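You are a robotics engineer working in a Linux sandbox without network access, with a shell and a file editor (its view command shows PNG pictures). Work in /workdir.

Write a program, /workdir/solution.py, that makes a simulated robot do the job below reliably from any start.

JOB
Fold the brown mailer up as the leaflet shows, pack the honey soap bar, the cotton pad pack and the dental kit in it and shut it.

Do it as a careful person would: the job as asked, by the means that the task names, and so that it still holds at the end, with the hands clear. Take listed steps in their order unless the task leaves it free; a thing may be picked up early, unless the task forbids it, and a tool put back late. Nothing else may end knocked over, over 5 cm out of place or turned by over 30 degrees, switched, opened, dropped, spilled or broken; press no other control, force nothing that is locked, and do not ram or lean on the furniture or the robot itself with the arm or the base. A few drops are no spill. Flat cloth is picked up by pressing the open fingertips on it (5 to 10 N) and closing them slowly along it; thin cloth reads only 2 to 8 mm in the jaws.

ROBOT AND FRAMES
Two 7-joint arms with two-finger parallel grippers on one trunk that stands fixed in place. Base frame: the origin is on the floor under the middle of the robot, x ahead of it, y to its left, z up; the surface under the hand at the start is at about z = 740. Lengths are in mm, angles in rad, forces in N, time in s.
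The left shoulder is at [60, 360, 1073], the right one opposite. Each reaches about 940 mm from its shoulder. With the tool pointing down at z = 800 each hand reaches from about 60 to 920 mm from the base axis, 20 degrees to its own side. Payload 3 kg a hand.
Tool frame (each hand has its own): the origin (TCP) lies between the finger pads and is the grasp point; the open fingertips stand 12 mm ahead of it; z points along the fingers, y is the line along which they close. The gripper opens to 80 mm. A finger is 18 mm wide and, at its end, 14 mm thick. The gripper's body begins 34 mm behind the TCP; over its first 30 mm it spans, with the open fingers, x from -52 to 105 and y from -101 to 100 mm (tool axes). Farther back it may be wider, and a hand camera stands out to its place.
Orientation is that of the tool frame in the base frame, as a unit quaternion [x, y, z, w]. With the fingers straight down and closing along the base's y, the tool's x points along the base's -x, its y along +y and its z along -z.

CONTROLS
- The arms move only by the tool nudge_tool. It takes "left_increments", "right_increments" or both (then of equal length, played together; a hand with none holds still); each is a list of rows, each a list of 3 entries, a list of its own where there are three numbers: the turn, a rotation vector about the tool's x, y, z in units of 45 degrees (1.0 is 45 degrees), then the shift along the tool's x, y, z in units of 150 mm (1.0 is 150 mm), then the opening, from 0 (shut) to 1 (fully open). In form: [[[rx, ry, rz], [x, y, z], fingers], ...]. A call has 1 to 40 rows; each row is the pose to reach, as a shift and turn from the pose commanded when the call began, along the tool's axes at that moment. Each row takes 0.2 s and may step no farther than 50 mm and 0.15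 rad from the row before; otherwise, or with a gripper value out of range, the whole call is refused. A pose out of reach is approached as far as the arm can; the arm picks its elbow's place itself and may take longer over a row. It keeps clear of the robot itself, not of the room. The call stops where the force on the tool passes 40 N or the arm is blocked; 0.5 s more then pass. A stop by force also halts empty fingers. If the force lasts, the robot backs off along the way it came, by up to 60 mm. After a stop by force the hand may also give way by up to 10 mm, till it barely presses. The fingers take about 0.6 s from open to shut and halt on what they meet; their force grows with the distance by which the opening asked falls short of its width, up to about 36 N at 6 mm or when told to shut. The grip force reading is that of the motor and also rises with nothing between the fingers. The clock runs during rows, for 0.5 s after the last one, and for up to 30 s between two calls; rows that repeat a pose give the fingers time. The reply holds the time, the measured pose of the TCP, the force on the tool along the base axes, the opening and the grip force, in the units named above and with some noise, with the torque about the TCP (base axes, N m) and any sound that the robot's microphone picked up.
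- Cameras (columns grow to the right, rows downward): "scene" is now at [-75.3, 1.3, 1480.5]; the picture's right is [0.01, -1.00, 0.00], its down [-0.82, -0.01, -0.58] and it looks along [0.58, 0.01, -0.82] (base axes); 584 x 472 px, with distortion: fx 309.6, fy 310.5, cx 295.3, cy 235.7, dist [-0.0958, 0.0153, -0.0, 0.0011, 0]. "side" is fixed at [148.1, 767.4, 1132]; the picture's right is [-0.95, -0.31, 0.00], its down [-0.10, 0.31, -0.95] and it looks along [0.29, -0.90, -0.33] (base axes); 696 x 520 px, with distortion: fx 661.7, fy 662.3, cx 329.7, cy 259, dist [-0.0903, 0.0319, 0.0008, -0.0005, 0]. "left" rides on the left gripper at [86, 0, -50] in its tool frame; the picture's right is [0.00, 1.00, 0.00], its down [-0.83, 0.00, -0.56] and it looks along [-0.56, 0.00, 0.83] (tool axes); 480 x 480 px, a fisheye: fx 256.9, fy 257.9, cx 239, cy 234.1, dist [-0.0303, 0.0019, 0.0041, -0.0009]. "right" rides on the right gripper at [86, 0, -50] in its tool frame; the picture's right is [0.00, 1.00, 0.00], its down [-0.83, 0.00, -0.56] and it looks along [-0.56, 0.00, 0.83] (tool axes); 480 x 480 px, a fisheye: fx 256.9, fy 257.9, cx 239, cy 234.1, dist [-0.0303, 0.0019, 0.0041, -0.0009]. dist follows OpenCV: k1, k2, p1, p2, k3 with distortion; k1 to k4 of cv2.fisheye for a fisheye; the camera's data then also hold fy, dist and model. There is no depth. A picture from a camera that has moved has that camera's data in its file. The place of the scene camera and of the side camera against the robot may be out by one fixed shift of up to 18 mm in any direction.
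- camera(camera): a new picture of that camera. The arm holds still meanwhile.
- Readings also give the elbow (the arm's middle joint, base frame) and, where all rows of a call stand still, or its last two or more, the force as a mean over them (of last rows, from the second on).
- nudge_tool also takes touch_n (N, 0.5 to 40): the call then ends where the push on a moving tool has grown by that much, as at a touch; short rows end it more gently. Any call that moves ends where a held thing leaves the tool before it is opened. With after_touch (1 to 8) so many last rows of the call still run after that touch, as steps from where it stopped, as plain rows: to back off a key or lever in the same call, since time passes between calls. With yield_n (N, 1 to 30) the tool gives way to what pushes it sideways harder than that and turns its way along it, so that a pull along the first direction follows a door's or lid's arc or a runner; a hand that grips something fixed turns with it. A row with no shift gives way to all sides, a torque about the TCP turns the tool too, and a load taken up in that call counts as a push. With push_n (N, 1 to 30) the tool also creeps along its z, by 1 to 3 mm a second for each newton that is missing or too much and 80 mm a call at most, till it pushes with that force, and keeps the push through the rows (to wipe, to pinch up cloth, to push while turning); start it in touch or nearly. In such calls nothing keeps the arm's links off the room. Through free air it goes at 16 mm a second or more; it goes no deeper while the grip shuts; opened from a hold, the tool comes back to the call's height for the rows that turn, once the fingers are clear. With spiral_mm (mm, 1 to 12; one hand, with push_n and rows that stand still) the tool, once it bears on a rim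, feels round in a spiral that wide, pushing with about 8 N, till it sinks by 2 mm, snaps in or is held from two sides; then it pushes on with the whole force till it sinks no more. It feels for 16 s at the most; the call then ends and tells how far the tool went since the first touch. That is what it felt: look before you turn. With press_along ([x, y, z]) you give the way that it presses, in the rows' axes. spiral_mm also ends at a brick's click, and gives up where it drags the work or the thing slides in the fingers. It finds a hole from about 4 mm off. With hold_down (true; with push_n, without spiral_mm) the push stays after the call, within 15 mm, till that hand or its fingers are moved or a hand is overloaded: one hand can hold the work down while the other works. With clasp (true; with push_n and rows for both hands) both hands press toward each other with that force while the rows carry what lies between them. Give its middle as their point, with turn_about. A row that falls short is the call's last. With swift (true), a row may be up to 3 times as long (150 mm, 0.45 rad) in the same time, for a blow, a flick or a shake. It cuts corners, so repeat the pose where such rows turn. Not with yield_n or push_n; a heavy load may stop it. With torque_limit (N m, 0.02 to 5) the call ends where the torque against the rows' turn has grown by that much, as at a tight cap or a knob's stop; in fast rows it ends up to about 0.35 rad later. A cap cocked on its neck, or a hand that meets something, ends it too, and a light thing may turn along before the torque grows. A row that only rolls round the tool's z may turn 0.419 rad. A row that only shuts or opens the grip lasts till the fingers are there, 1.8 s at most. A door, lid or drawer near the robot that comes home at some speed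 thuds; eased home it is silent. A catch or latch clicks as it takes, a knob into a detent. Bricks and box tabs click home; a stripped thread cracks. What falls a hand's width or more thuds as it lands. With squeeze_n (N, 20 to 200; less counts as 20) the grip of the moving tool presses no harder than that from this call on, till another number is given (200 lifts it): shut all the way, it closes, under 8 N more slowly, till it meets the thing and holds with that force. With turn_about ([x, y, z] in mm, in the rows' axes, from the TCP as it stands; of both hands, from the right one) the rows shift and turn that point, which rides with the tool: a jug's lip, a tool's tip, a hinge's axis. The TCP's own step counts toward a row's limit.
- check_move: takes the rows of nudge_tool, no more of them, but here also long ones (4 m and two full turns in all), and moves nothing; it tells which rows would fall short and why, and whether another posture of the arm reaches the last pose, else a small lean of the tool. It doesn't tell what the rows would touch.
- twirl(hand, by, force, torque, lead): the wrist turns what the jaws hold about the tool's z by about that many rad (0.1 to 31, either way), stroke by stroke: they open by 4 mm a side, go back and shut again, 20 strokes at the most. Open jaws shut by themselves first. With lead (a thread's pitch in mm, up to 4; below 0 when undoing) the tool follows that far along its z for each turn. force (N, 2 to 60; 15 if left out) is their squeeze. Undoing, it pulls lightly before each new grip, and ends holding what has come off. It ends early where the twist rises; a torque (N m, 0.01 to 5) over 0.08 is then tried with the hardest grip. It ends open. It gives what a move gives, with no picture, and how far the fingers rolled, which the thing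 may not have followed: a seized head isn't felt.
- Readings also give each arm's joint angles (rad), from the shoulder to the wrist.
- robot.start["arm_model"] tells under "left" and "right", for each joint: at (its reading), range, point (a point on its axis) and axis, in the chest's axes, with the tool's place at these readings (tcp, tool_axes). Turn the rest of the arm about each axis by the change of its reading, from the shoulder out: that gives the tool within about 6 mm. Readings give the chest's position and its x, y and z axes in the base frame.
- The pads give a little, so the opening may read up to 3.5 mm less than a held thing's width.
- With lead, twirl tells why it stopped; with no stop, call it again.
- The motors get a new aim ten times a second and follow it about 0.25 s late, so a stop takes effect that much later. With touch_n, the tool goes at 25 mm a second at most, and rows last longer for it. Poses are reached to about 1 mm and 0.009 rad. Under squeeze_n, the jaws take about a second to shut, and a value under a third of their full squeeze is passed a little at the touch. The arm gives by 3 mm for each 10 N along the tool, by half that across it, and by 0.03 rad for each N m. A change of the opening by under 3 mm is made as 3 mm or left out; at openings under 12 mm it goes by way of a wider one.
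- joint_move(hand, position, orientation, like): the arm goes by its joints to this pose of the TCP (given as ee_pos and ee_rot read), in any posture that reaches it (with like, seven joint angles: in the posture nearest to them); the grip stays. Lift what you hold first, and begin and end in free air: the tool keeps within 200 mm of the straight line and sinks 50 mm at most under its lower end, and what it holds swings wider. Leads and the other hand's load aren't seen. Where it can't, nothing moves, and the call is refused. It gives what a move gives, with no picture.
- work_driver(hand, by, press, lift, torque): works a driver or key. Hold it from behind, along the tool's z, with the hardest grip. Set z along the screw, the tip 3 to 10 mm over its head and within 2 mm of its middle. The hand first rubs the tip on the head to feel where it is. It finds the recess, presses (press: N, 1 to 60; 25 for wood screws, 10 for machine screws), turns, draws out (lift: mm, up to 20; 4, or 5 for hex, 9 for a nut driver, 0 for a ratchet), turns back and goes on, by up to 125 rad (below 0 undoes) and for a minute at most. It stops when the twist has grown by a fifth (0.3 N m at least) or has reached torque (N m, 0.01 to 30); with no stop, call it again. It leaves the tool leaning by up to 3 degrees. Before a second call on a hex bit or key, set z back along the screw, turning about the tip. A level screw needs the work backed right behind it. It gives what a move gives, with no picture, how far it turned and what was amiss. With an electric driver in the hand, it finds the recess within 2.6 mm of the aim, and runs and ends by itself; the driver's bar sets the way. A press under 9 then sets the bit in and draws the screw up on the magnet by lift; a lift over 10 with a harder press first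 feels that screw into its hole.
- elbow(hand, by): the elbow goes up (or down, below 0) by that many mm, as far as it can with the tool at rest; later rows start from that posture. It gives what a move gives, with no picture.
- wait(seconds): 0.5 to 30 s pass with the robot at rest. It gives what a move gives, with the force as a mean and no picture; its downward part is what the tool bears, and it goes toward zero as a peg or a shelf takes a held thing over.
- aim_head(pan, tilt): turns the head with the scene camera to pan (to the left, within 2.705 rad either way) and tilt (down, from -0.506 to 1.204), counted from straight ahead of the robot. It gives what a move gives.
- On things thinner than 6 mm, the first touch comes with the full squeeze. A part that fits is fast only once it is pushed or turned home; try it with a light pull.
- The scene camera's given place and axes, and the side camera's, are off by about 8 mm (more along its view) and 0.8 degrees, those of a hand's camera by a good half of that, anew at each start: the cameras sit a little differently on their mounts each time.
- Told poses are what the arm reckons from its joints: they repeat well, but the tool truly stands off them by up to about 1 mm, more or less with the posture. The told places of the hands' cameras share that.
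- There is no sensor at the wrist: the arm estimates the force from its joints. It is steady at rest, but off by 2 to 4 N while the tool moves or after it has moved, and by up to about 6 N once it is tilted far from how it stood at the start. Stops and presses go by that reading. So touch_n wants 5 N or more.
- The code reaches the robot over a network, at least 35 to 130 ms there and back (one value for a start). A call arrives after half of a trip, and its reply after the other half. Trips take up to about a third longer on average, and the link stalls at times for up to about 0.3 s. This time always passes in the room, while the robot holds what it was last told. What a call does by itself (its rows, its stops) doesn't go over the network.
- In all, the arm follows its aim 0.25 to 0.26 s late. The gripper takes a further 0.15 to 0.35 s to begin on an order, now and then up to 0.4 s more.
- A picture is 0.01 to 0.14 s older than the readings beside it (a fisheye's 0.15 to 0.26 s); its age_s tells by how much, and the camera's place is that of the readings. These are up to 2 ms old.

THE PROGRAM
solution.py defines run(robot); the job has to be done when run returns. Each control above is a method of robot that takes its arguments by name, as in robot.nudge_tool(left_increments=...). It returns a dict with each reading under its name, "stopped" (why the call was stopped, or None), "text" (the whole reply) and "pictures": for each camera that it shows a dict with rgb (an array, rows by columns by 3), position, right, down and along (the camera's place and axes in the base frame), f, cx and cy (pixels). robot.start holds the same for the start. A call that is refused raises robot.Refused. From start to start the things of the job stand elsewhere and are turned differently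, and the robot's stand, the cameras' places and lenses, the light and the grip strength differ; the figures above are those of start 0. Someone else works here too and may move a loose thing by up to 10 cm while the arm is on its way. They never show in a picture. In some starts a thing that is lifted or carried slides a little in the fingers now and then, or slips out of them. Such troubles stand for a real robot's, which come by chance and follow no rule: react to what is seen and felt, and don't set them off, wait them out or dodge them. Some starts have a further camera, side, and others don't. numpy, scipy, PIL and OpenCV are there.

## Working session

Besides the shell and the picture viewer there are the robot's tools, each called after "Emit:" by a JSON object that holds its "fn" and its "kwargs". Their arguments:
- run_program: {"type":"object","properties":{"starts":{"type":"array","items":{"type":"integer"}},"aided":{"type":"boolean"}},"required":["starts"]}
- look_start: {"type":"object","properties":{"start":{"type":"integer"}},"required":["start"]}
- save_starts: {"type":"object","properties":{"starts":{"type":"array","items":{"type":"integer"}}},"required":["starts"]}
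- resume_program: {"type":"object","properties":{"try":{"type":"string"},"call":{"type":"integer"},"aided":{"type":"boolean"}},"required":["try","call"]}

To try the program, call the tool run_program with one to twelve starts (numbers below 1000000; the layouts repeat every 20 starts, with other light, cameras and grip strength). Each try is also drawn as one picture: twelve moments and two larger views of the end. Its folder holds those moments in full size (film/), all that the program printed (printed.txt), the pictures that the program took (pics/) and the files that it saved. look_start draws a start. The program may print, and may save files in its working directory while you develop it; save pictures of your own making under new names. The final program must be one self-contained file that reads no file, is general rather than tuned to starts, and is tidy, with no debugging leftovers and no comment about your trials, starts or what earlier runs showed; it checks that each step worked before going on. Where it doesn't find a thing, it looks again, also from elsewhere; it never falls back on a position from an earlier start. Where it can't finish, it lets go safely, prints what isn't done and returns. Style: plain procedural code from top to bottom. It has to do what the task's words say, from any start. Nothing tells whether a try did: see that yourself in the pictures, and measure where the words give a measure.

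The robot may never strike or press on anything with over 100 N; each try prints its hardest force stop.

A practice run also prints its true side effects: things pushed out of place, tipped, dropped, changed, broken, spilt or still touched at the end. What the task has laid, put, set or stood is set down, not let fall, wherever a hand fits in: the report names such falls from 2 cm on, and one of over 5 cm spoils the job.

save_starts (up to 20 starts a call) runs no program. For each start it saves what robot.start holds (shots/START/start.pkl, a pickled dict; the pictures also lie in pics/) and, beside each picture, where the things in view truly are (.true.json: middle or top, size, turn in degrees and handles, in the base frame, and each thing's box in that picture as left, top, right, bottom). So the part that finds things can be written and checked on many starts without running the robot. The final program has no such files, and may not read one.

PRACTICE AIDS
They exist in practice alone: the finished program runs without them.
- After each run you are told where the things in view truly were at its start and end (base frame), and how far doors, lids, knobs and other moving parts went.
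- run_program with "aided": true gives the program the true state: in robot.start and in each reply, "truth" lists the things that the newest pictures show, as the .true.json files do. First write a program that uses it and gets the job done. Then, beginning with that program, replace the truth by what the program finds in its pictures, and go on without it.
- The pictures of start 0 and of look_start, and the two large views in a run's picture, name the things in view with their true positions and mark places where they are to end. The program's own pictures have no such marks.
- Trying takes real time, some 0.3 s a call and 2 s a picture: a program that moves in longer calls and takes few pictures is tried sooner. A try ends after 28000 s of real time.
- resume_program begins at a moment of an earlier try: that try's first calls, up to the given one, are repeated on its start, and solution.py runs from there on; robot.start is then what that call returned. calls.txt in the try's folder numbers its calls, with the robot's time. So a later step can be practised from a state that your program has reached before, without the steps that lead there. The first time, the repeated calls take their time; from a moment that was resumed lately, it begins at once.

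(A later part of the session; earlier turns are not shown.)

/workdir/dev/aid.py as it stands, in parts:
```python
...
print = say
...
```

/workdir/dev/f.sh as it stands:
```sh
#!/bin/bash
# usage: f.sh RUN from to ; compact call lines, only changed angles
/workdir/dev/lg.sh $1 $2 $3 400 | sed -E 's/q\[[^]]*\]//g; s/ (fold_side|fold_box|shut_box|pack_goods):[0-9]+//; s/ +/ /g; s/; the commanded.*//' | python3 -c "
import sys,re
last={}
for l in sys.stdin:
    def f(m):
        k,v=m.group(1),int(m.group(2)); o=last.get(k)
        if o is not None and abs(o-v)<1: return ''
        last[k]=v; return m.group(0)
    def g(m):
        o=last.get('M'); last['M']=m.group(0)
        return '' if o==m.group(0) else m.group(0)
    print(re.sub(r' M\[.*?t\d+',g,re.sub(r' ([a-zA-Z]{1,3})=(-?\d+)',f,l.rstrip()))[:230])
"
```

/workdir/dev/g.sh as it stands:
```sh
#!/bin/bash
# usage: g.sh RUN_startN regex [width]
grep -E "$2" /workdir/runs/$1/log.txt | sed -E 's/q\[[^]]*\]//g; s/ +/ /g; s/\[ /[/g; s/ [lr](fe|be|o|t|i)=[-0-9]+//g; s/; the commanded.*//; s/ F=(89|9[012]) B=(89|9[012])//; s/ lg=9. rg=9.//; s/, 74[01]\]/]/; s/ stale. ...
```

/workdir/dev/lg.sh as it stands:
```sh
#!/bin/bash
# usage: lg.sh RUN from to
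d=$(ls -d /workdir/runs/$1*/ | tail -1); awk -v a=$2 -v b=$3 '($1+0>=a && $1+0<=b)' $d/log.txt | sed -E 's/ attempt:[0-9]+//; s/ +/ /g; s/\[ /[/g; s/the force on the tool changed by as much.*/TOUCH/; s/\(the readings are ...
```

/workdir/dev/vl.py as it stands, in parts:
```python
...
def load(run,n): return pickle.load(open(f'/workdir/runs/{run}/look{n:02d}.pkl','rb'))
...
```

```bash
cd /workdir/dev/src; sed -n 301,530p e_steps.py; cat f_packing.py g_main.py
```

```text
    """Lift the side flap by its edge and fold it over the ears with the back of a finger."""
    curled = S['fold'][hand + ' top'] + S['fold'][hand + ' inner'] > 50
    length = WALL_HEIGHT + 4 if curled else 134

    def finger(x, z, opening=80., roll=-15.):
        return inner_finger(hand, x, -8, z, 0, opening, roll, 13)

    def under_edge(angle, gap=0.):
        c, s = cos_sin(angle)
        share = 1 if curled else np.clip((angle - 30) / 30, 0, 1)
        below = 10 if curled else 12 + max(angle - 30, 0) / 4
        return finger(SIDE_X + length * c + gap, HALF + length * s - below, 50 + 30 * share, -8 - 7 * share)

    first = min(S['fold'][hand + ' wall'], 60)
    move({hand: [finger(270, 170, 50, -8), under_edge(first, 25), under_edge(first, 3)]})
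    if move({hand: [under_edge(angle) for angle in between([first, 88], 9)]}, step=10, touch_n=14):
        raise Stopped('the side flap has caught on something')
    if width(OTHER[hand]) < 1.5:
        raise Stopped('the mailer has slipped out of the other hand')
    over = ((100, 68), (92, 76), (72, 78), (58, 70)) if curled else ((80, 102), (66, 95), (56, 84))
    move({hand: [finger(x, z) for x, z in (*over, (56, 30))]}, step=5)
    move({hand: [finger(62, 28, 60), finger(68, 27, 40), finger(70, 27, 28), finger(70, 27, 28)]}, step=4)


def astride_side(hand, forward, z, opening, roll=0.):
    """Forward of the middle, the hand passes the other one while that holds the ears opposite."""
    return at((SIDE[hand] * 95, -8 - 20 * forward, z + 2.5 * forward), outward(hand, 90, 8 * forward, roll), opening)


def raise_side(hand, forward):
    """Get the fingers astride the double wall, rolling it up first unless it already stands."""
    wall, top, inner = (S['fold'][f'{hand} {part}'] for part in ('wall', 'top', 'inner'))
    if wall > 80 and top + inner > 150:
        move({hand: [astride_side(hand, forward, z, 56, -15) for z in (170, 90)]})
        move({hand: astride_side(hand, forward, 27, 56, -15)}, step=8)
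    else:
        roll_side(hand)


def lock_side(hand, forward, clicks):
    """Close on the double wall till its tabs stand over their slots, and press on its top till they click."""
    astride = partial(astride_side, hand, forward)
    move({hand: [astride(25, 28, -15), astride(25, 24)]}, step=4)
    for _ in range(7):
        move({hand: [astride(25, 0)] * 5}, squeeze_n=200)
        if width(hand) < 12:
            break
        # The pad grips the inner wall's edge; opening a little lets it slide down.
        move({hand: [astride(25, width(hand) + 5)] * 3})
    for squeeze in (20, 20, 200) * 3:
        move({hand: [astride(25, 14)] * 4})
        move({hand: [astride(25, 0)] * 7}, squeeze_n=squeeze)
        move({hand: [astride(18, 0)] * 3 + [astride(15, 0)] * 3 + [astride(22, 0)] * 2}, step=1.5)
        move({hand: [astride(23, 13)] * 4})
        move({hand: [astride(16, 13)] * 3 + [astride(25, 13)]}, step=2)
        if S['clicks'] > clicks:
            S['locked'].add(hand)
            break
    move({hand: [astride(25, 14)] + [astride(26, 48)] * 3 + [astride(45, 48, -10), astride(110, 48, -10)]})


def side_locked(hand):
    return hand in S['locked'] and S['fold'][hand + ' wall'] > 84


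def fold_side(hand, trial):
    holder, clicks = OTHER[hand], S['clicks']
    if holder in S['locked']:
        grip = wall_grip(holder, 60)
        take_wall(grip)
        press_wall(grip, 6, 89)
        raise_side(hand, False)
        release_wall(grip)
        park(holder)
        lock_side(hand, False, clicks)
    else:
        grip = wall_grip(hand, 70, 15)
        take_wall(grip)
        press_wall(grip, 3, 91)
        clamp_ears(holder)
        release_wall(grip)
        raise_side(hand, True)
        lock_side(hand, True, clicks)
        release_ears(holder)


# ---------------------------------------------------------------- lid, wings and tuck flap

def tuck_pinch(hand, across, lid, tilt, opening, up=33., lean=0.):
    """A pinch on the tuck flap, which then points `tilt` forward from the vertical."""
    point = lid_edge(lid) + across * X + up * (rx(tilt) @ Z)
    return at(point, rx(tilt) @ outward(hand, 0, lean), opening, (0, 0, 0))


def take_tuck(hand, across, lid, tilt, lean=0.):
    move({hand: [tuck_pinch(hand, across + 50 * SIDE[hand], lid, tilt, 70, 120, lean),
                 tuck_pinch(hand, across, lid, tilt, 70, 90, lean), tuck_pinch(hand, across, lid, tilt, 70, lean=lean)]})
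    set_fingers(hand, 0, 5, squeeze_n=200)
    if not 1.5 < width(hand) < 6:
        raise Stopped('the tuck flap is not between the fingers')


def release_tuck(hand):
    position, axes, _ = S['aim'][hand]
    move({hand: [(position, axes, opening) for opening in (30, 70, 70, 70)] + [(position - 75 * axes[:, 2], axes, 70)]})


def bend_lid_back(trial):
    """Bend the lid back, out of the way of the packing hand; that also creases the tuck flap."""
    grip = wall_grip('left', 60)
    lid, tilt = S['fold']['lid'], S['fold']['lid'] + S['fold']['tuck']
    take_wall(grip)
    drag(grip, best_place('packing'), BOX_OUTLINE)
    press_wall(grip, 5, 89)
    take_tuck('right', 45, lid, tilt)
    move({'right': [tuck_pinch('right', 45, *key, 0) for key in between([(lid, tilt), (-76, 16)], 20)]})
    wait(8)
    move({'right': [tuck_pinch('right', 45, *key, 0) for key in between([(-76, 16), (-43, 10)], 7)]})
    release_tuck('right')
    release_wall(grip)


def fold_wing(hand, trial):
    """One hand holds the lid by its tuck flap, the other sweeps the wing round with a finger."""
    holder, s, lid = OTHER[hand], SIDE[hand], S['fold']['lid']

    def finger(x, y, swivel=0., z=128.):
        point = LID_HINGE + rx(lid) @ ((s * x, y, z) - LID_HINGE)
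        return at(point, rx(lid) @ outward(hand, swivel, 78), 80, (0, -s * 40, 12))

    sweep = [(125, 58), (120, 40), (107, 24), (89, 14, 3), (68, 13, 6), (55, 24, 6), (53, 27.5 + 3 * trial, 6)]
    take_tuck(holder, s * 52, lid, -4, 5)
    move({hand: [finger(260, 60, 0, 240), finger(200, 85), finger(127, 80)]})
    move({hand: [finger(*key) for key in sweep]}, step=6)
    wait(8)
    move({hand: [finger(*key) for key in sweep[-2:2:-1]] + [finger(130, 5), finger(230, 5)]}, step=15)
    release_tuck(holder)
    move({hand: finger(270, 30, 0, 230), holder: shifted(holder, (-s * 90, 0, 20))})


def raise_lid(trial):
    """Crease the tuck flap with the palm and bring the lid forward, while the left hand stops the box."""
    lid, tuck = S['fold']['lid'], S['fold']['tuck']
    ceiling = lid_edge(0)[2] + 3

    def stop(y, z):
        return at((0, y, z), outward('left', 90, 38), 70, FLANK)

    def palm(point, ahead, tilt):
        """The palm on a point that lies `ahead` of the rear finger."""
        return at(point, rx(tilt) @ outward('right'), 80, (0, ahead - 40, PALM))

    def cupped(angle):
        if angle < 0:
            return palm(lid_edge(angle) + 3 * Z, HALF, min(0, (angle + 10) / 5))
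        behind = (ceiling - 46 - LID_HINGE[2]) * np.tan(np.radians(angle))
        return palm((0, WALL_Y - behind, ceiling), HALF, 0)

    tip = lid_edge(lid) + TUCK_LENGTH * (rx(lid + tuck) @ Z)
    flat = lid_edge(-30) + TUCK_LENGTH * (rx(86) @ Z)
    move({'right': [palm(tip + 70 * Z, 60, -15), palm(tip + 10 * Z, 60, -15)],
          'left': [stop(-150, 150), stop(-100, 50), stop(-61, 45)]})
    move({'right': [palm(tip + share * (flat - tip) + HALF * Z, 60, 11 * share - 15) for share in (0.2, 0.5, 0.8, 1)]},
         step=4)
    wait(8)
    move({'right': [cupped(angle) for angle in between([-30, 26], 20)]}, step=6)
    wait(8)
    move({'right': [cupped(angle) for angle in between([26, 0], 6)]}, step=8)
    move({'right': [shifted('right', (0, 4, 12)), shifted('right', (0, 8, 90))],
          'left': [stop(-100, 50), stop(-160, 140)]}, step=15)


def shut_lid(trial):
    """Hold lid and tuck flap as a V between the fingertips and swing them in till the flap is behind the wall.

    The hold is deep and the flap is creased once more in it, since its spring would push the light box away.
    """
    lid, tuck = S['fold']['lid'], S['fold']['tuck']

    def on_tuck(lid, tuck, tilt, opening, gap=0.):
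        point = lid_edge(lid) + rx(lid + tuck) @ (0, HALF + gap, 44)
        return at(point, rx(tilt) @ outward('right'), opening, (0, opening / 2, 12))

    def on_lid(lid, tilt, opening):
        point = LID_HINGE + rx(lid) @ (0, HALF, LID_LENGTH - 56)
        return at(point, rx(tilt) @ outward('right'), opening, (0, -opening / 2, 12))

    def vee(lid, tuck):
        _, y, z = (0, HALF, -56) - rx(tuck) @ (0, HALF, 44)
        return lid, tuck, lid + np.degrees(np.arctan2(z, y)), np.hypot(y, z)

    def swing(*keys, **options):
        return move({'right': [on_tuck(*key) for key in between(keys, 5)]}, **options)

    tilt, start = min(lid + tuck - 104, -22), lid + 6
    move({'right': [on_tuck(lid, tuck, -10, 80, 80), on_tuck(lid, tuck, tilt, 80, 40), on_tuck(lid, tuck, tilt, 80, 6)]})
    swing((lid, tuck, tilt, 80), (start + 3, max(tuck, 90), start - 42, 80), step=6)
    swing((start + 3, max(tuck, 90), start - 42, 80), (*vee(start, 108)[:3], 74), step=6)
    swing((*vee(start, 108)[:3], 74), vee(start, 112), step=6)
    for crease in (122, 134, 146):
        swing(vee(start, 112), vee(start, crease), step=6)
        wait(5)
        swing(vee(start, crease), vee(30, 119), step=8)
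        swing(vee(30, 119), vee(52, 119), step=8)
        if not swing(vee(52, 119), vee(62, 119), step=4, touch_n=7):
            break
        swing(vee(54, 119), vee(30, 116), vee(start, 112), step=8)
    else:
        raise Stopped('the tuck flap meets the front wall')
    for keys in ([(62, *vee(62, 119)[2:]), (65, 14, 60)], [(65, 14, 60), (68, 10, 70), (70, 8, 80)]):
        move({'right': [on_lid(*key) for key in between(keys, 3)]}, step=4)
    move({'right': [on_lid(angle, 8, 80) for angle in between([70, 88], 9)]}, step=2, touch_n=14)
    move({'right': [shifted('right', (0, 0, 12)), shifted('right', (0, 0, 90))]}, step=10)


def press_lid(trial):
    axes = outward('right', 90)
    move({'right': [at((0, -42, 160), axes, 60), at((0, -42, lid_edge(S['fold']['lid'])[2] + 10), axes, 60)]})
    move({'right': at((0, -42, LID_HINGE[2] - 5 - 3 * trial), axes, 60)}, step=1.5, touch_n=12 + 6 * trial)
    wait(8)
    S['pressed'] = True
    move({'right': [shifted('right', (0, 0, 12)), shifted('right', (0, 0, 90))]}, step=10)


# ---------------------------------------------------------------- packing

def packed(name):
    seek_good(name)
    origin, turn = mailer_frame()
    x, y, _ = turn.T @ (S['goods'][name]['top'] - origin)
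    return abs(x) < 80 and abs(y) < 50


def pick_pose(name, good, opening, above=0.):
    """The kit is taken across its width near one end, the other two across their length."""
    bearing, offset, lean = (good['yaw'], 38, 17) if name == KIT else (good['yaw'] + 90, 14, 3)
    toward = rz(wrap(bearing, 45 if name == KIT else 130, 180)) @ X
    axes = leaning(toward, lean)
    return good['top'] + offset * toward + (above - 7.5) * Z - axes @ TIPS, axes, opening


def drop_pose(name, opening, above=0.):
    """The hand's body does not fit into the box, so it is rolled to reach deeper."""
    if name == KIT:
        return at((-38, np.interp(above, (0, 11), (-9, -14)), 40.5 + above), rz(-2.3) @ rx(8) @ outward('left'), opening)
    s = -1 if name == SOAP else 1
    return at((34 * s + 1, np.interp(above, (22, 38), (17, 11)), 25 + above), outward('left', 90, 3, -10 * s), opening)


def take_good(name):
    """Come down on one of the goods, checking on the way that it still lies there, and grip it."""
    for above in (110, 40, 0):
        good = S['goods'][name]
        opening = min(good['width'] + 24, 80)
        move({'left': [pick_pose(name, good, opening, height) for height in (min(above + 40, 110), max(above, 14))]})
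        if above == 0 and move({'left': pick_pose(name, good, opening)}, step=3, touch_n=8):
            raise Stopped(f'the fingers have landed on something beside the {name}')
        found = find_good(name, [shoot('left')])
        if not found or above < 110 and np.linalg.norm(S['goods'][name]['top'] - good['top']) > 10:
            raise Stopped(f'the {name} is not where it was')
    set_fingers('left', 0, 7, squeeze_n=20)
    if abs(width('left') - good['width']) > 6:
        raise Stopped(f'the {name} is not between the fingers')
    return good


def pack(name, trial):
    def held():
        return abs(width('left') - good['width']) < 6

    def set_down(pose):
        move({'left': pose(0)}, step=2, touch_n=6)
        S['carrying'] = False
        set_fingers('left', good['width'] + 6, 5)
        move({'left': [pose(good['width'] + 6, 30), pose(good['width'] + 6, 110)]}, step=15)

    move({'right': shifted('right', (40, 0, 0))})
    good = take_good(name)
    S['carrying'] = True
    over_box = drop_pose(name, 0, 90)
    way = [pick_pose(name, good, 0, 20), pick_pose(name, good, 0, 120),
           (over_box[0] + mailer_frame()[1] @ (-200, -30, 0), *over_box[1:]), over_box]
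    try:
        move({'left': way + [drop_pose(name, 0, 65)]}, step=30)
        if not held():
            raise Stopped(f'the {name} has slipped out')
        if move({'left': drop_pose(name, 0, 38)}, step=4, touch_n=8):
            raise Stopped(f'the {name} has met the rim')
    except Stopped:
        if held():
            passed = 1 + int(np.argmin([np.linalg.norm(pose[0] - measured('left')[0]) for pose in way]))
            move({'left': way[:passed][::-1]}, step=20)
            set_down(partial(pick_pose, name, good))
        raise
    move({'left': [drop_pose(name, 0, 22), drop_pose(name, 0, 11)]}, step=4, touch_n=8)
    set_down(partial(drop_pose, name))


# ---------------------------------------------------------------- the job

def repeat(what, action, done, outcomes=(), elbows_out=HANDS, prepare=None, tries=3):
    """Repeat an action till the pictures show that it has worked, and tell whether it has.

    `outcomes` are the folds that it may leave behind.
    """
    for trial in range(tries):
        if done():
            return True
        if prepare:
            prepare()
        try:
            for hand in HANDS:
                settle(hand, hand in elbows_out)
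            action(trial)
        except Stopped as why:
            print(f'Broken off ({what}): {why}.')
            withdraw()
            for hand in HANDS:
                settle(hand, hand in elbows_out)
        look(outcomes)
    return done()


def require(what, *details, **more):
    if not repeat(what, *details, **more):
        raise Unfinished(what)


def ready_flat():
    if S['fold']['front'] < 15:
        repeat('slide the mailer within reach', slide_flat, lambda: np.linalg.norm(slide_needed()) < 15, (), (), tries=2)
        S['touched'] = np.full(3, np.inf)
        require('touch the mailer', feel_table, lambda: np.linalg.norm(S['touched'] - S['place']) < 10, (), ())


def ready_for(stage):
    repeat('move the mailer', partial(move_mailer, stage), partial(well_placed, stage),
           elbows_out=HANDS if stage == 'sides' else (), tries=2)


def fold_box():
    fold, ready = S['fold'], partial(ready_for, 'sides')
    require('fold up the front wall', fold_front_wall, lambda: fold['front'] > 55, [{'front': 69}], (), ready_flat, 4)
    require('turn the mailer', turn_mailer, lambda: abs(wrap(S['place'][2] + 90)) < 40, (), ())
    require('fold up the back wall', fold_back_wall, lambda: fold['back'] > 56, [{'front': 69, 'back': 65}])
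    for hand in ('right', 'left'):
        ears = {f'{hand} front ear': 93, f'{hand} back ear': 93}
        require(f'fold in the {hand} ears', partial(fold_ears, hand), partial(ears_folded, hand), [ears], prepare=ready)
    for hand in ('right', 'left'):
        wall, top, inner = (f'{hand} {part}' for part in ('wall', 'top', 'inner'))
        require(f'crease the {hand} side', partial(crease_side, hand), lambda: fold[wall] > 20, [{wall: 28}], prepare=ready)
        require(f'lock the {hand} side', partial(fold_side, hand), partial(side_locked, hand),
                [{'front': 88, 'back': 88, wall: 90, top: 90, inner: 90}, {wall: 52, top: 35, inner: 60}], prepare=ready)


def pack_goods():
    require('bend the lid back', bend_lid_back, lambda: S['fold']['lid'] < -28, [{'lid': -42, 'tuck': 52}])
    # One that cannot be gripped is tried again after the others, which may lie in the fingers' way.
    for name in GOODS:
        repeat(f'pack the {name}', partial(pack, name), partial(packed, name), (), ['right'], tries=4)
    for name in GOODS:
        require(f'pack the {name}', partial(pack, name), partial(packed, name), (), ['right'])


def shut_box():
    fold = S['fold']
    for hand in ('right', 'left'):
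        require(f'fold the {hand} wing', partial(fold_wing, hand), lambda: fold[hand + ' wing'] > 82,
                [{hand + ' wing': 93, 'tuck': 42}], (), partial(ready_for, 'lid'))
    require('raise the lid', raise_lid, lambda: fold['lid'] > -18 and fold['tuck'] > 45, [{'lid': 5, 'tuck': 68}], ['right'])
    require('put the tuck flap in', shut_lid, lambda: fold['lid'] > 70 and fold['tuck'] > 80,
            [{'lid': 85, 'tuck': 94}, {'lid': 48, 'tuck': 56}], ['right'])
    require('press the lid home', press_lid, lambda: S['pressed'] and fold['lid'] > 86, [{'lid': 90, 'tuck': 89}], ['right'])


def run(robot):
    S.update(robot=robot, reading=robot.start, clicks=0, carrying=False, pressed=False, locked=set(), table=740.,
             place=np.zeros(3), fold=dict.fromkeys(FOLDS, 0.), goods={})
    S['aim'] = {hand: (*measured(hand), width(hand)) for hand in HANDS}
    try:
        survey()
        fold_box()
        pack_goods()
        shut_box()
        print('The mailer is folded, packed and shut.')
    except (Stopped, Unfinished, robot.Refused) as what:
        withdraw()
        print(f'Not done: {what}, and the steps after it.')
```

```bash
cd /workdir; cat dev/aid.py dev/aid_vision.py; for s in 28 34 37 27 32; do echo == $s; dev/g.sh 077_start$s 'LOOK.*(tuck flap in|lid home)|Not done|folded, packed' 220; done; dev/g.sh 077_start23 'LOOK.*(lid home)' 400; grep 'LOOK.*lid home' runs/077_start23/log.txt | cut -c1-600
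```

```text
# ---------------------------------------------------------------- DEV AID
import pickle, sys, traceback
TR = {}
NAMES = {'front': 'front wall', 'back': 'back wall', 'lid': 'lid', 'tuck': 'tuck flap'}
for _h in HANDS:
    NAMES.update({f'{_h} front ear': f'{_h} front ear', f'{_h} back ear': f'{_h} back ear', f'{_h} wall': f'{_h} outer wall',
                  f'{_h} top': f'{_h} wall top', f'{_h} inner': f'{_h} inner wall', f'{_h} wing': f'{_h} lid wing'})
SHORT = {k: (k[0].upper() if ' ' not in k else ''.join(w[0] for w in k.replace('wing', 'g').replace('wall', 'o').split())) for k in NAMES}
LOG = {'calls': 0, 'n': 0, 'fresh': set()}
np.set_printoptions(precision=1, suppress=True, linewidth=200)
_note = note


def true_folds():
    return {k: TR['brown mailer ' + v]['now'] for k, v in NAMES.items() if 'brown mailer ' + v in TR}


def state():
    m = TR.get('brown mailer')
    return (' '.join(f'{SHORT[k]}={v:.0f}' for k, v in true_folds().items() if abs(v) > 1.5)
            + (f" M{[int(v) for v in m['centre']]} y{m['yaw']:.0f} t{m['tilt']}" if m else ''))


def note(reading):
    _note(reading)
    f = sys._getframe(1)
    names = []
    while f and f.f_code.co_name != 'repeat' and len(names) < 4:
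        names.append(f'{f.f_code.co_name}:{f.f_lineno}' if f.f_code.co_name not in ('move', 'wait') else '')
        f = f.f_back
    extra = [l for l in reading['text'].split('\n') if not l.startswith(('clock', 'left_', 'right_', 'chest', 'head ', 'stops so', 'left joints', 'right joints'))]
    hands = ''
    if 'inside' in S and not reading.get('pictures'):
        o, T = mailer_frame()
        for h in HANDS:
            p, R = measured(h)
            F = T.T @ np.array(reading[h + '_wrist_force'])
            if p[2] < S['table'] + 240:
                hands += f" |{h[0]} {np.rint(T.T @ (p + R @ TIPS - o)).astype(int)} F{np.rint(F).astype(int)} w{width(h):.{1 if width(h) < 15 else 0}f} q{np.array(reading[h + '_joint angles'])[[2, 4, 5, 6]]}"
    LOG['file'].write(f"{LOG['calls']} t{reading['clock']:.0f} {' '.join(n for n in names if n)}{hands} {state()} {'!! ' + ' '.join(extra)[:200] if extra else ''}\n")
    LOG['file'].flush()
    return reading


def true_place():
    m = TR['brown mailer']
    place = np.array([*m['centre'][:2], m['yaw']], float)
    return place


def keep(what, views):
    LOG['n'] += 1
    pickle.dump({'what': what, 'call': LOG['calls'], 'truth': dict(TR), 'fresh': set(LOG['fresh']),
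                 'views': [{k: v for k, v in view.items() if k in ('rgb', 'name', 'position', 'told axes', 'f', 'fy', 'cx', 'cy', 'dist', 'model')} for view in views],
                 'S': {k: v for k, v in S.items() if k not in ('robot', 'reading', 'views')}}, open(f"look{LOG['n']:02d}.pkl", 'wb'))


def say(*a):
    line = ' '.join(str(x) for x in a)
    LOG['file'].write('## ' + line + '\n')
    LOG['file'].flush()


print = say


def goods_text():
    o, T = mailer_frame(true_place())
    return ' '.join(f"{n.split()[1]}{np.rint(T.T @ (np.array(TR[n]['centre']) - o)).astype(int)}y{wrap(TR[n]['yaw'] - true_place()[2], 0, 180):.0f}t{TR[n]['tilt']}" for n in GOODS if n in TR)


_run = run


class Spy:
    def __init__(self, robot):
        self.robot, self.start, self.Refused = robot, robot.start, robot.Refused

    def __getattr__(self, name):
        def call(**kw):
            LOG['calls'] += 1
            reading = getattr(self.robot, name)(**kw)
            for t in reading.get('truth', []):
                TR[t['name']] = t
                LOG['fresh'].add(t['name'])
            return reading
        return call


def run(robot):
    LOG['file'] = open('log.txt', 'w')
    for t in robot.start.get('truth', []):
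        TR[t['name']] = t
    try:
        _run(Spy(robot))
    except SystemExit:
        pass
    except Exception:
        say(traceback.format_exc()[-900:])


_look, _survey, _find_good, _repeat, _fit_mailer, _shoot = look, survey, find_good, repeat, fit_mailer, shoot
LOG['shots'], LOG['what'] = [], ['start']


def errors():
    if 'brown mailer' not in TR:
        return 'seen ' + ' '.join(f'{SHORT[k]}={v:.0f}' for k, v in S['fold'].items() if abs(v) > 4) + f" M{S['place']}"
    tp = true_place()
    e = rz(tp[2]).T @ np.array([*(S['place'][:2] - tp[:2]), 0])
    return (state() + f" err{e[:2]}y{wrap(S['place'][2] - tp[2]):.1f} "
            + ' '.join(f"{SHORT[k]}{S['fold'][k] - v:+.0f}" for k, v in true_folds().items()
                       if 'brown mailer ' + NAMES[k] in LOG['fresh'] and abs(S['fold'][k] - v) > (3 if ' ' not in k else 8)))


def shoot(camera):
    LOG['shots'] = LOG['shots'][-6:] + [_shoot(camera)]
    return LOG['shots'][-1]


def fit_mailer(views, outcomes):
    result = _fit_mailer(views, outcomes)
    LOG['found'].append(f'{result[1]:.2f}')
    return result


def look(outcomes=()):
    LOG['fresh'], LOG['found'] = set(), []
    try:
        _look(outcomes)
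    finally:
        what = LOG['what'][-1]
        keep(what, S['views'])
        say(f"LOOK{LOG['n']} c{LOG['calls']} t{S['reading']['clock']:.0f} {what}:", errors(), 'q', *LOG['found'],
            goods_text() if TR and ('pack' in what or 'lid' in what or 'tuck' in what) else '')


def survey():
    _survey()
    keep('survey', LOG['shots'])
    say('SURVEY', errors(), f"z{S['table']:.1f}", 'slide', slide_needed())


def find_good(name, views):
    result = _find_good(name, views)
    if len(views) == 1:
        keep('hover ' + name, views)
    if name in TR:
        e = S['goods'][name]['top'] - TR[name]['centre'] - Z * GOODS[name][2] / 2 if result else None
        LOG['file'].write(f"{'## ' if not result or np.abs(e).max() > 4 else ''}good {name} {len(views)} {e} {S['goods'].get(name)}\n")
    return result


def repeat(what, *a, **k):
    LOG['what'].append(what)
    try:
        return _repeat(what, *a, **k)
    finally:
        LOG['what'].pop()
== 28
## LOOK28 c317 t844 put the tuck flap in: L=86 T=94 M[429, -116] y-86 t0 err[-0.4 0.2]y-0.3 lg-15 rg-30 q 0.96 soap[-37 33 12]y1t0 pad[44 29 11]y0t0 kit[-4 -11 11]y-5t0
## LOOK29 c325 t868 press the lid home: L=91 T=88 M[429, -116] y-86 t0 err[-0.7 0.5]y-0.3 lg-15 rg-31 q 0.97 soap[-37 33 12]y1t0 pad[44 30 11]y0t0 kit[-4 -11 11]y-5t0
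## LOOK30 c333 t892 press the lid home: L=92 T=88 M[429, -116] y-86 t0 err[-0.8 0.3]y-0.3 lg-15 rg-31 q 0.96 soap[-38 33 12]y1t0 pad[44 30 11]y0t0 kit[-4 -11 11]y-5t0
## LOOK31 c341 t916 press the lid home: L=92 T=88 M[430, -116] y-86 t0 err[-0.8 -0.4]y-0.3 lg-15 rg-31 q 0.96 soap[-38 32 12]y1t0 pad[44 29 11]y0t0 kit[-4 -12 11]y-5t0
## Not done: press the lid home, and the steps after it.
== 34
## LOOK28 c323 t844 put the tuck flap in: L=86 T=94 M[430, -125] y-85 t0 err[0.1 -0.5]y0.5 lg-14 rg-33 q 1.00 soap[-35 25 12]y2t0 pad[44 31 11]y2t0 kit[-1 -11 11]y2t0
## LOOK29 c331 t868 press the lid home: L=91 T=88 M[430, -125] y-85 t0 err[-0.4 -0.5]y0.5 lg-13 rg-34 q 1.00 soap[-36 25 12]y2t0 pad[44 31 11]y2t0 kit[-1 -11 11]y2t0
## LOOK30 c339 t892 press the lid home: L=92 T=88 M[430, -125] y-85 t0 err[-0.3 -0.6]y0.6 lg-14 rg-35 q 1.00 soap[-36 25 12]y2t0 pad[44 31 11]y2t0 kit[-1 -11 11]y2t0
## LOOK31 c347 t916 press the lid home: L=92 T=88 M[431, -125] y-85 t0 err[-0.4 -1.3]y0.6 lg-14 rg-35 q 1.00 soap[-36 24 12]y2t0 pad[44 30 11]y2t0 kit[-1 -12 11]y2t0
## Not done: press the lid home, and the steps after it.
== 37
## LOOK29 c325 t872 put the tuck flap in: L=87 T=92 M[428, -116] y-86 t0 err[0.9 -0. ]y-0.1 lg-15 rg-30 q 0.99 soap[-37 34 12]y0t0 pad[44 31 11]y0t0 kit[-1 -8 11]y0t0
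## LOOK30 c333 t896 press the lid home: L=91 T=88 M[428, -115] y-86 t0 err[1.8 0.3]y-0.1 lg-15 rg-31 q 0.99 soap[-36 34 12]y0t0 pad[45 31 11]y0t0 kit[0 -8 11]y0t0
## LOOK31 c341 t920 press the lid home: L=92 T=88 M[429, -115] y-86 t0 err[1.5 -0.8]y-0.1 lg-15 rg-31 q 0.99 soap[-36 33 12]y0t0 pad[45 30 11]y0t0 kit[0 -9 11]y0t0
## LOOK32 c349 t944 press the lid home: L=92 T=88 M[429, -115] y-86 t0 err[1.3 -0.5]y-0.1 lg-15 rg-31 q 0.99 soap[-36 33 12]y0t0 pad[45 30 11]y0t0 kit[0 -8 11]y0t0
## Not done: press the lid home, and the steps after it.
== 27
## LOOK49 c415 t1002 put the tuck flap in: L=85 T=94 M[424, -119] y-86 t0 err[1.3 -0. ]y0.5 lg-15 rg-30 q 0.97 soap[-34 29 12]y0t0 pad[44 32 11]y0t0 kit[0 -8 11]y0t0
## LOOK50 c423 t1025 press the lid home: L=91 T=88 M[424, -119] y-86 t0 err[1. -0.]y0.5 lg-15 rg-31 q 0.97 soap[-34 29 12]y0t0 pad[44 32 11]y0t0 kit[0 -8 11]y0t0
## LOOK51 c431 t1049 press the lid home: L=92 T=88 M[424, -119] y-86 t0 err[1. -0.]y0.5 lg-15 rg-31 q 0.98 soap[-34 29 12]y0t0 pad[44 32 11]y0t0 kit[0 -8 11]y0t0
## LOOK52 c439 t1072 press the lid home: L=92 T=88 M[424, -118] y-86 t0 err[1.6 0. ]y0.5 lg-15 rg-31 q 0.97 soap[-34 30 12]y0t0 pad[45 32 11]y0t0 kit[1 -8 11]y0t0
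## Not done: press the lid home, and the steps after it.
== 32
## LOOK34 c355 t911 put the tuck flap in: L=84 T=95 M[440, -126] y-86 t0 err[0.5 -0.6]y-0.5 lg-15 rg-31 q 1.00 soap[-43 27 11]y-1t0 pad[41 28 10]y0t0 kit[-3 -11 10]y0t0
## LOOK35 c363 t934 press the lid home: L=91 T=88 M[440, -126] y-86 t0 err[0.6 -0.2]y-0.3 lg-15 rg-31 q 0.99 soap[-42 27 11]y-1t0 pad[41 29 10]y0t0 kit[-3 -11 10]y0t0
## LOOK36 c371 t958 press the lid home: L=92 T=88 M[441, -126] y-86 t0 err[0.3 -1.1]y-0.4 lg-15 rg-32 q 1.00 soap[-43 27 11]y-1t0 pad[41 28 10]y0t0 kit[-3 -12 10]y0t0
## LOOK37 c379 t982 press the lid home: L=92 T=88 M[441, -126] y-86 t0 err[0.1 -1.1]y-0.3 lg-15 rg-32 q 0.99 soap[-43 27 11]y-1t0 pad[41 28 10]y0t0 kit[-3 -11 10]y0t0
## Not done: press the lid home, and the steps after it.
## LOOK29 c323 t852 press the lid home: L=91 T=88 M[463, -126] y-87 t0 err[-0.6 0.3]y0.0 lg-14 rg-31 q 0.93 soap[-38 31 12]y2t0 pad[42 29 11]y0t0 kit[-2 -10 11]y0t0
## LOOK30 c331 t877 press the lid home: L=92 T=88 M[463, -126] y-87 t0 err[-0.8 0.7]y0.1 lg-14 rg-31 q 0.93 soap[-38 32 12]y2t0 pad[42 29 11]y0t0 kit[-3 -10 11]y0t0
## LOOK31 c339 t902 press the lid home: L=92 T=88 M[463, -126] y-87 t0 err[-0.9 0.7]y-0.0 lg-15 rg-31 q 0.93 soap[-38 32 12]y2t0 pad[42 29 11]y0t0 kit[-3 -10 11]y0t0
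## LOOK29 c323 t852 press the lid home: F=89 B=91 L=91 T=88 lfe=90 lbe=90 lo=90 lt=89 li=90 lg=92 rfe=90 rbe=90 ro=90 rt=86 ri=94 rg=92 M[463, -126, 741] y-87 t0 err[-0.6  0.3]y0.0 lg-14 rg-31 q 0.93 soap[-38  31  12]y2t0 pad[42 29 11]y0t0 kit[ -2 -10  11]y0t0
## LOOK30 c331 t877 press the lid home: F=89 B=91 L=92 T=88 lfe=90 lbe=90 lo=90 lt=89 li=90 lg=92 rfe=90 rbe=90 ro=90 rt=86 ri=94 rg=92 M[463, -126, 741] y-87 t0 err[-0.8  0.7]y0.1 lg-14 rg-31 q 0.93 soap[-38  32  12]y2t0 pad[42 29 11]y0t0 kit[ -3 -10  11]y0t0
## LOOK31 c339 t902 press the lid home: F=89 B=91 L=92 T=88 lfe=90 lbe=90 lo=90 lt=89 li=90 lg=92 rfe=90 rbe=90 ro=90 rt=86 ri=94 rg=92 M[463, -126, 741] y-87 t0 err[-0.9  0.7]y-0.0 lg-15 rg-31 q 0.93 soap[-38  32  12]y2t0 pad[42 29 11]y0t0 kit[ -3 -10  11]y0t0
```

```bash
cd /workdir; for s in 40 56; do echo == $s; dev/g.sh 077_start$s '^##|!!' 200 | head -20; done; dev/f.sh 077_start40 14 34
```

```text
== 40
## SURVEY M[403, -194] y-76 t0 err[-0.1 0.8]y0.5 z741.1 slide [0. 0. 0.]
13 t22 touch_down:264 feel_table:889 |l [0 -45 2] F[1 0 0] w0.0 M[403, -194] y-76 t0 !! row 14 (left hand):  changed by as much as was asked
## LOOK2 c18 t28 touch the mailer: M[403, -194, 742] y-76 t0 err[-0.3 0.8]y0.4 q 0.97 
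21 t44 touch_down:264 hold_down:270 fold_front_wall:931 |l [3 -139 12] F[-1 0 -1] w0.0 |r [0 27 8] F[-1 -1 -1] w71 M[403, -194] y-76 t0 !! row 13 (right hand):  changed by as much as was asked
## LOOK3 c40 t91 fold up the front wall: M[403, -194] y-76 t0 err[-0.2 0.8]y0.4 q 0.97 
42 t101 touch_down:264 feel_table:889 |l [0 -45 3] F[1 0 0] w0.0 M[403, -194, 742] y-76 t0 !! row 12 (left hand):  changed by as much as was asked
## LOOK4 c47 t107 touch the mailer: M[403, -194, 742] y-76 t0 err[-0.3 0.7]y0.4 q 0.97 
50 t123 touch_down:264 hold_down:270 fold_front_wall:931 |l [4 -139 12] F[1 0 0] w0.0 |r [0 28 8] F[-1 0 0] w70 M[403, -194, 742] y-76 t0 !! row 13 (right hand):  changed by as much as was asked
## LOOK5 c69 t170 fold up the front wall: M[403, -194, 742] y-76 t0 err[-0.4 0.3]y0.4 q 0.97 
71 t180 touch_down:264 feel_table:889 |l [0 -45 3] F[-1 -1 0] w0.0 M[403, -194, 742] y-76 t0 !! row 12 (left hand):  changed by as much as was asked
## LOOK6 c76 t185 touch the mailer: M[403, -194, 742] y-76 t0 err[-0.3 0.4]y0.4 q 0.97 
79 t201 touch_down:264 hold_down:270 fold_front_wall:931 |l [0 -139 12] F[0 -1 -1] w0.0 |r [0 27 8] F[0 -1 0] w70 M[403, -194] y-76 t0 !! row 13 (right hand):  changed by as much as was asked
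## LOOK7 c98 t248 fold up the front wall: M[403, -195, 742] y-76 t0 err[-1.2 0.7]y0.5 q 0.97 
100 t258 touch_down:264 feel_table:889 |l [0 -45 3] F[0 -1 1] w0.0 M[403, -195, 742] y-76 t0 !! row 13 (left hand):  changed by as much as was asked
## LOOK8 c105 t264 touch the mailer: M[403, -195, 742] y-76 t0 err[-1.2 0.6]y0.4 q 0.97 
108 t280 touch_down:264 hold_down:270 fold_front_wall:931 |l [3 -139 12] F[1 0 0] w0.0 |r [0 27 8] F[-1 1 -1] w70 M[403, -195] y-76 t0 !! row 11 (right hand):  changed by as much as was asked
115 t291 pry_front_wall:912 fold_front_wall:933 |l [3 -127 21] F[1 -2 1] w0.0 |r [0 28 8] F[-1 0 0] w70 M[404, -194] y-76 t0 !! row 5 (right hand):  passed its limit at 40 N (the readings are from aft
## Broken off (fold up the front wall): row 5 (right hand):  passed its limit at 40 N (the readings are from after the stop)
120 t301 withdraw:313 |l [3 -127 192] F[0 -2 0] w24 |r [0 63 68] F[-2 0 -2] w80 M[404, -194, 742] y-76 t0 !! left hand out of reach, approached as far as the arm can: row 8 (row 8: the arm would meet 
## LOOK9 c128 t316 fold up the front wall: M[404, -194, 742] y-76 t0 err[-0.7 -0. ]y0.5 q 0.97 
== 56
## SURVEY M[506, -288] y-90 t0 err[0.6 -0.3]y-0.2 z741.9 slide [0. 0. 0.]
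13 t22 touch_down:264 feel_table:889 |l [0 -45 1] F[0 -2 -1] w0.0 M[506, -288, 742] y-90 t0 !! row 16 (left hand):  changed by as much as was asked
## LOOK2 c18 t27 touch the mailer: M[506, -288, 742] y-90 t0 err[0.8 -0.3]y-0.2 q 0.98 
21 t42 touch_down:264 hold_down:270 fold_front_wall:931 |l [2 -139 12] F[-2 1 1] w0.0 |r [-1 27 8] F[1 0 0] w70 M[506, -288] y-90 t0 !! row 13 (right hand):  changed by as much as was asked
## LOOK3 c38 t84 fold up the front wall: M[507, -288, 742] y-90 t0 err[0.8 -0.1]y-0.1 q 0.98 
40 t93 touch_down:264 feel_table:889 |l [0 -45 4] F[-3 0 -1] w0.0 M[507, -288, 742] y-90 t0 !! row 12 (left hand):  changed by as much as was asked
## LOOK4 c45 t98 touch the mailer: M[507, -288, 742] y-90 t0 err[1. -0.2]y-0.1 q 0.98 
48 t113 touch_down:264 hold_down:270 fold_front_wall:931 |l [3 -139 12] F[-2 -1 1] w0.0 |r [-1 27 8] F[0 0 1] w69 M[507, -288] y-90 t0 !! row 13 (right hand):  changed by as much as was asked
## LOOK5 c67 t158 fold up the front wall: M[507, -288] y-90 t0 err[1. -0.]y-0.1 q 0.97 
69 t167 touch_down:264 feel_table:889 |l [0 -45 3] F[-2 -1 -2] w0.0 M[507, -288, 742] y-90 t0 !! row 11 (left hand):  changed by as much as was asked
## LOOK6 c74 t172 touch the mailer: M[507, -288, 742] y-90 t0 err[1.3 -0.1]y-0.1 q 0.98 
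77 t187 touch_down:264 hold_down:270 fold_front_wall:931 |l [0 -139 12] F[-2 -3 -1] w0.0 |r [0 27 8] F[1 0 1] w69 M[507, -288] y-90 t0 !! row 13 (right hand):  changed by as much as was asked
## LOOK7 c96 t232 fold up the front wall: M[507, -289, 742] y-90 t0 err[0.1 -0.1]y-0.1 q 0.98 
98 t242 touch_down:264 feel_table:889 |l [1 -45 3] F[-2 -2 -1] w0.0 M[508, -289, 742] y-90 t0 !! row 13 (left hand):  changed by as much as was asked
## LOOK8 c103 t246 touch the mailer: M[508, -289, 742] y-90 t0 err[0.4 -1.1]y-0.1 q 0.98 
106 t262 touch_down:264 hold_down:270 fold_front_wall:931 |l [3 -139 12] F[-1 -1 -2] w0.0 |r [0 27 8] F[0 1 2] w70 M[508, -289] y-90 t0 !! row 13 (right hand):  changed by as much as was asked
## LOOK9 c122 t302 fold up the front wall: M[509, -289, 742] y-90 t0 err[0.9 -1.2]y0.1 q 0.97 
## Not done: fold up the front wall, and the steps after it.
14 t24 feel_table:892 |l [-1 -45 63] F[-1 0 0] w0.0 M[403, -194, 742] y-76 t0
15 t28 views_from:606 look:615 look:1614
19 t35 fold_front_wall:927 |l [3 -139 12] F[0 0 0] w0.0
20 t41 fold_front_wall:930 |l [3 -139 12] F[-1 1 -1] w0.0 |r [0 27 14] F[-1 -1 -1] w71
21 t44 touch_down:264 hold_down:270 fold_front_wall:931 |l [3 -139 12] F[-1 0 -1] w0.0 |r [0 27 8] F[-1 -1 -1] w71 M[403, -194, 741] y-76 t0 !! stopped in row 13 (right hand): TOUCH
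22 t45 hold_down:271 fold_front_wall:931 |l [3 -139 12] F[-1 0 -1] w0.0 |r [0 27 8] F[1 -3 13] w71
23 t47 hold_down:273 fold_front_wall:931 |l [3 -139 12] F[-1 0 -1] w0.0 |r [0 27 8] F[-1 -2 19] w71
24 t48 pry_front_wall:903 fold_front_wall:933 |l [2 -135 3] F[0 -1 0] w0.0 |r [0 27 8] F[-1 -2 19] w71
25 t50 pry_front_wall:906 fold_front_wall:933 |l [2 -130 3] F[0 -3 2] w0.0 |r [0 27 8] F[-1 -2 18] w71
26 t52 pry_front_wall:906 fold_front_wall:933 |l [2 -127 3] F[-1 -3 3] w0.0 |r [0 27 8] F[0 -2 18] w71
27 t53 pry_front_wall:906 fold_front_wall:933 |l [1 -124 3] F[0 -3 3] w0.0 |r [0 27 8] F[-1 -2 18] w71
28 t55 pry_front_wall:906 fold_front_wall:933 |l [2 -123 3] F[-1 -4 3] w0.0 |r [0 27 8] F[-1 -2 18] w71
29 t56 pry_front_wall:906 fold_front_wall:933 |l [2 -120 3] F[0 -3 4] w0.0 |r [0 27 8] F[-1 -2 18] w71
30 t59 pry_front_wall:911 fold_front_wall:933 |l [2 -115 12] F[0 -1 0] w0.0 |r [0 27 8] F[0 -2 19] w71
31 t63 pry_front_wall:912 fold_front_wall:933 |l [2 -95 43] F[-1 0 0] w0.0 |r [0 27 8] F[-1 -2 19] w71
32 t65 fold_front_wall:935 |l [0 -134 13] F[0 0 1] w0.0 |r [0 27 8] F[-1 -2 18] w71
33 t69 fold_front_wall:938 |l [0 -38 46] F[-1 -1 0] w0.0 |r [0 27 8] F[0 -2 19] w71
34 t78 fold_front_wall:939 |l [0 -38 46] F[-2 -1 0] w0.0 |r [0 27 8] F[-1 -2 19] w71
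```

```bash
cd /workdir; cat > /tmp/a.py <<'E'
import pickle,glob,numpy as np
for s in (23,25,26,27,28,32,34,37,40,41,42,56):
    out=[]
    for f in sorted(glob.glob(f'runs/077_start{s}/look*.pkl')):
        d=pickle.load(open(f,'rb'))
        if d['what']=='touch the mailer': out.append(f"F{d['S']['fold']['front']:.1f} z{d['S']['table']:.1f}")
        if d['what']=='press the lid home': out.append(f"L{d['S']['fold']['lid']:.1f} T{d['S']['fold']['tuck']:.0f} p{d['S']['pressed']}")
    print(s,out)
E
python3 /tmp/a.py; dev/f.sh 077_start23 315 324
```

```text
23 ['F0.0 z740.3', 'L83.0 T93 pTrue', 'L82.9 T93 pTrue', 'L83.1 T93 pTrue']
25 ['F0.0 z741.1']
26 ['F1.3 z740.1', 'F12.8 z740.0']
27 ['F0.0 z739.7', 'L84.5 T91 pTrue', 'L84.7 T91 pTrue', 'L84.7 T91 pTrue']
28 ['F1.0 z739.6', 'L83.8 T92 pTrue', 'L84.1 T92 pTrue', 'L84.2 T91 pTrue']
32 ['F0.0 z740.6', 'F0.0 z740.5', 'L84.0 T92 pTrue', 'L84.3 T92 pTrue', 'L84.2 T92 pTrue']
34 ['F0.6 z739.8', 'L83.9 T92 pTrue', 'L83.6 T92 pTrue', 'L83.6 T92 pTrue']
37 ['F0.0 z739.9', 'L83.6 T92 pTrue', 'L83.9 T92 pTrue', 'L84.1 T92 pTrue']
40 ['F1.9 z739.6', 'F1.9 z739.7', 'F2.5 z739.7', 'F2.0 z739.4']
41 ['F0.6 z740.1']
42 ['F0.4 z739.9']
56 ['F1.7 z739.7', 'F1.8 z739.8', 'F1.9 z739.7', 'F1.7 z739.7']
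316 t834 press_lid:1312 |r [0 -43 91] F[-1 -2 1] w59 F=89 B=91 L=85 T=94 lfe=90 lbe=90 lo=90 lt=89 li=90 lg=92 rfe=90 rbe=90 ro=90 rt=86 ri=94 rg=92 M[463, -127, 741] y-87 t0
317 t838 press_lid:1313 |r [-1 -42 64] F[-2 0 8] w58 L=91 T=88 M[463, -126, 741] y-87 t0
318 t847 press_lid:1314 |r [-1 -42 63] F[-2 0 7] w58
319 t849 press_lid:1316 |r [0 -42 151] F[-1 -1 -1] w59
320 t852 views_from:606 look:615 look:1614
324 t857 press_lid:1312 |r [0 -42 90] F[-1 -1 1] w59
```

```bash
cd /workdir; grep -E '^27 |^30 |^35 ' runs/077_start26/log.txt | cut -c1-700;  dev/g.sh 077_start26 '^##' 150 | tail -8; grep -E '^(19|2[0-7]) ' runs/076_start26/log.txt 2>/dev/null | cut -c1-250; ls runs | tail -40 | tr '\n' ' '
```

```text
27 t56 pry_front_wall:912 fold_front_wall:933 |l [   2 -117   43] F[-2 -7  0] w0.0 q[ 0.2 -0.2  0.7  1.5] |r [ 0 28  7] F[-1  4 11] w70 q[ 0.3 -0.2  1.2 -2.9] F=38 M[554, -139, 742] y-65 t0 !! left hand out of reach, approached as far as the arm can: row 14 (row 14: the arm would meet the other arm; short by 4.0 mm and 0.0 rad)
30 t61 withdraw:313 |l [   2 -115   49] F[-2 -1 -2] w24 q[ 0.2 -0.2  0.7  1.5] |r [ 0 28  7] F[-1  0 -1] w80 q[ 0.3 -0.2  1.2 -2.9] F=13 M[554, -139, 741] y-65 t0 !! left hand out of reach, approached as far as the arm can: row 1 (row 1: the arm would meet the other arm; short by 8.0 mm and 0.0 rad)
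35 t74 withdraw:313 |l [-76 -45 214] F[ 0  0 -1] w24 q[ 0.2 -0.1  0.9  1.3] F=13 M[554, -139, 741] y-65 t0 !! left hand out of reach, approached as far as the arm can: row 9 (row 9: the arm would meet the other arm; short by 14.0 mm and 0.0 rad)
## LOOK4 c47 t96 touch the mailer: F=13 M[554, -139, 742] y-65 t0 err[-0.1 0.2]y0.4 q 0.96 
## Broken off (fold up the front wall): a pose is out of reach.
## LOOK5 c70 t151 fold up the front wall: F=17 M[556, -139] y-65 t0 err[-1.2 0.3]y0.4 q 0.96 
## Broken off (fold up the front wall): a pose is out of reach.
## LOOK6 c85 t185 fold up the front wall: F=17 M[556, -139] y-65 t0 err[-1. 0.3]y0.4 q 0.96 
## Broken off (fold up the front wall): a pose is out of reach.
## LOOK7 c100 t219 fold up the front wall: F=17 M[556, -138] y-65 t0 err[-0.3 0.5]y0.4 q 0.96 
## Not done: fold up the front wall, and the steps after it.
065_start2 065_start3 065_start7 066_start10 066_start12 066_start18 066_start2 066_start3 066_start7 067_start12 068_start12 069_start12 070_start12 071_start12 072_start12 073_start12 074_start12 075_start20 075_start21 075_start22 075_start24 075_start29 075_start31 075_start33 075_start35 075_start36 075_start39 076_start20 077_start23 077_start25 077_start26 077_start27 077_start28 077_start32 077_start34 077_start37 077_start40 077_start41 077_start42 077_start56 
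```

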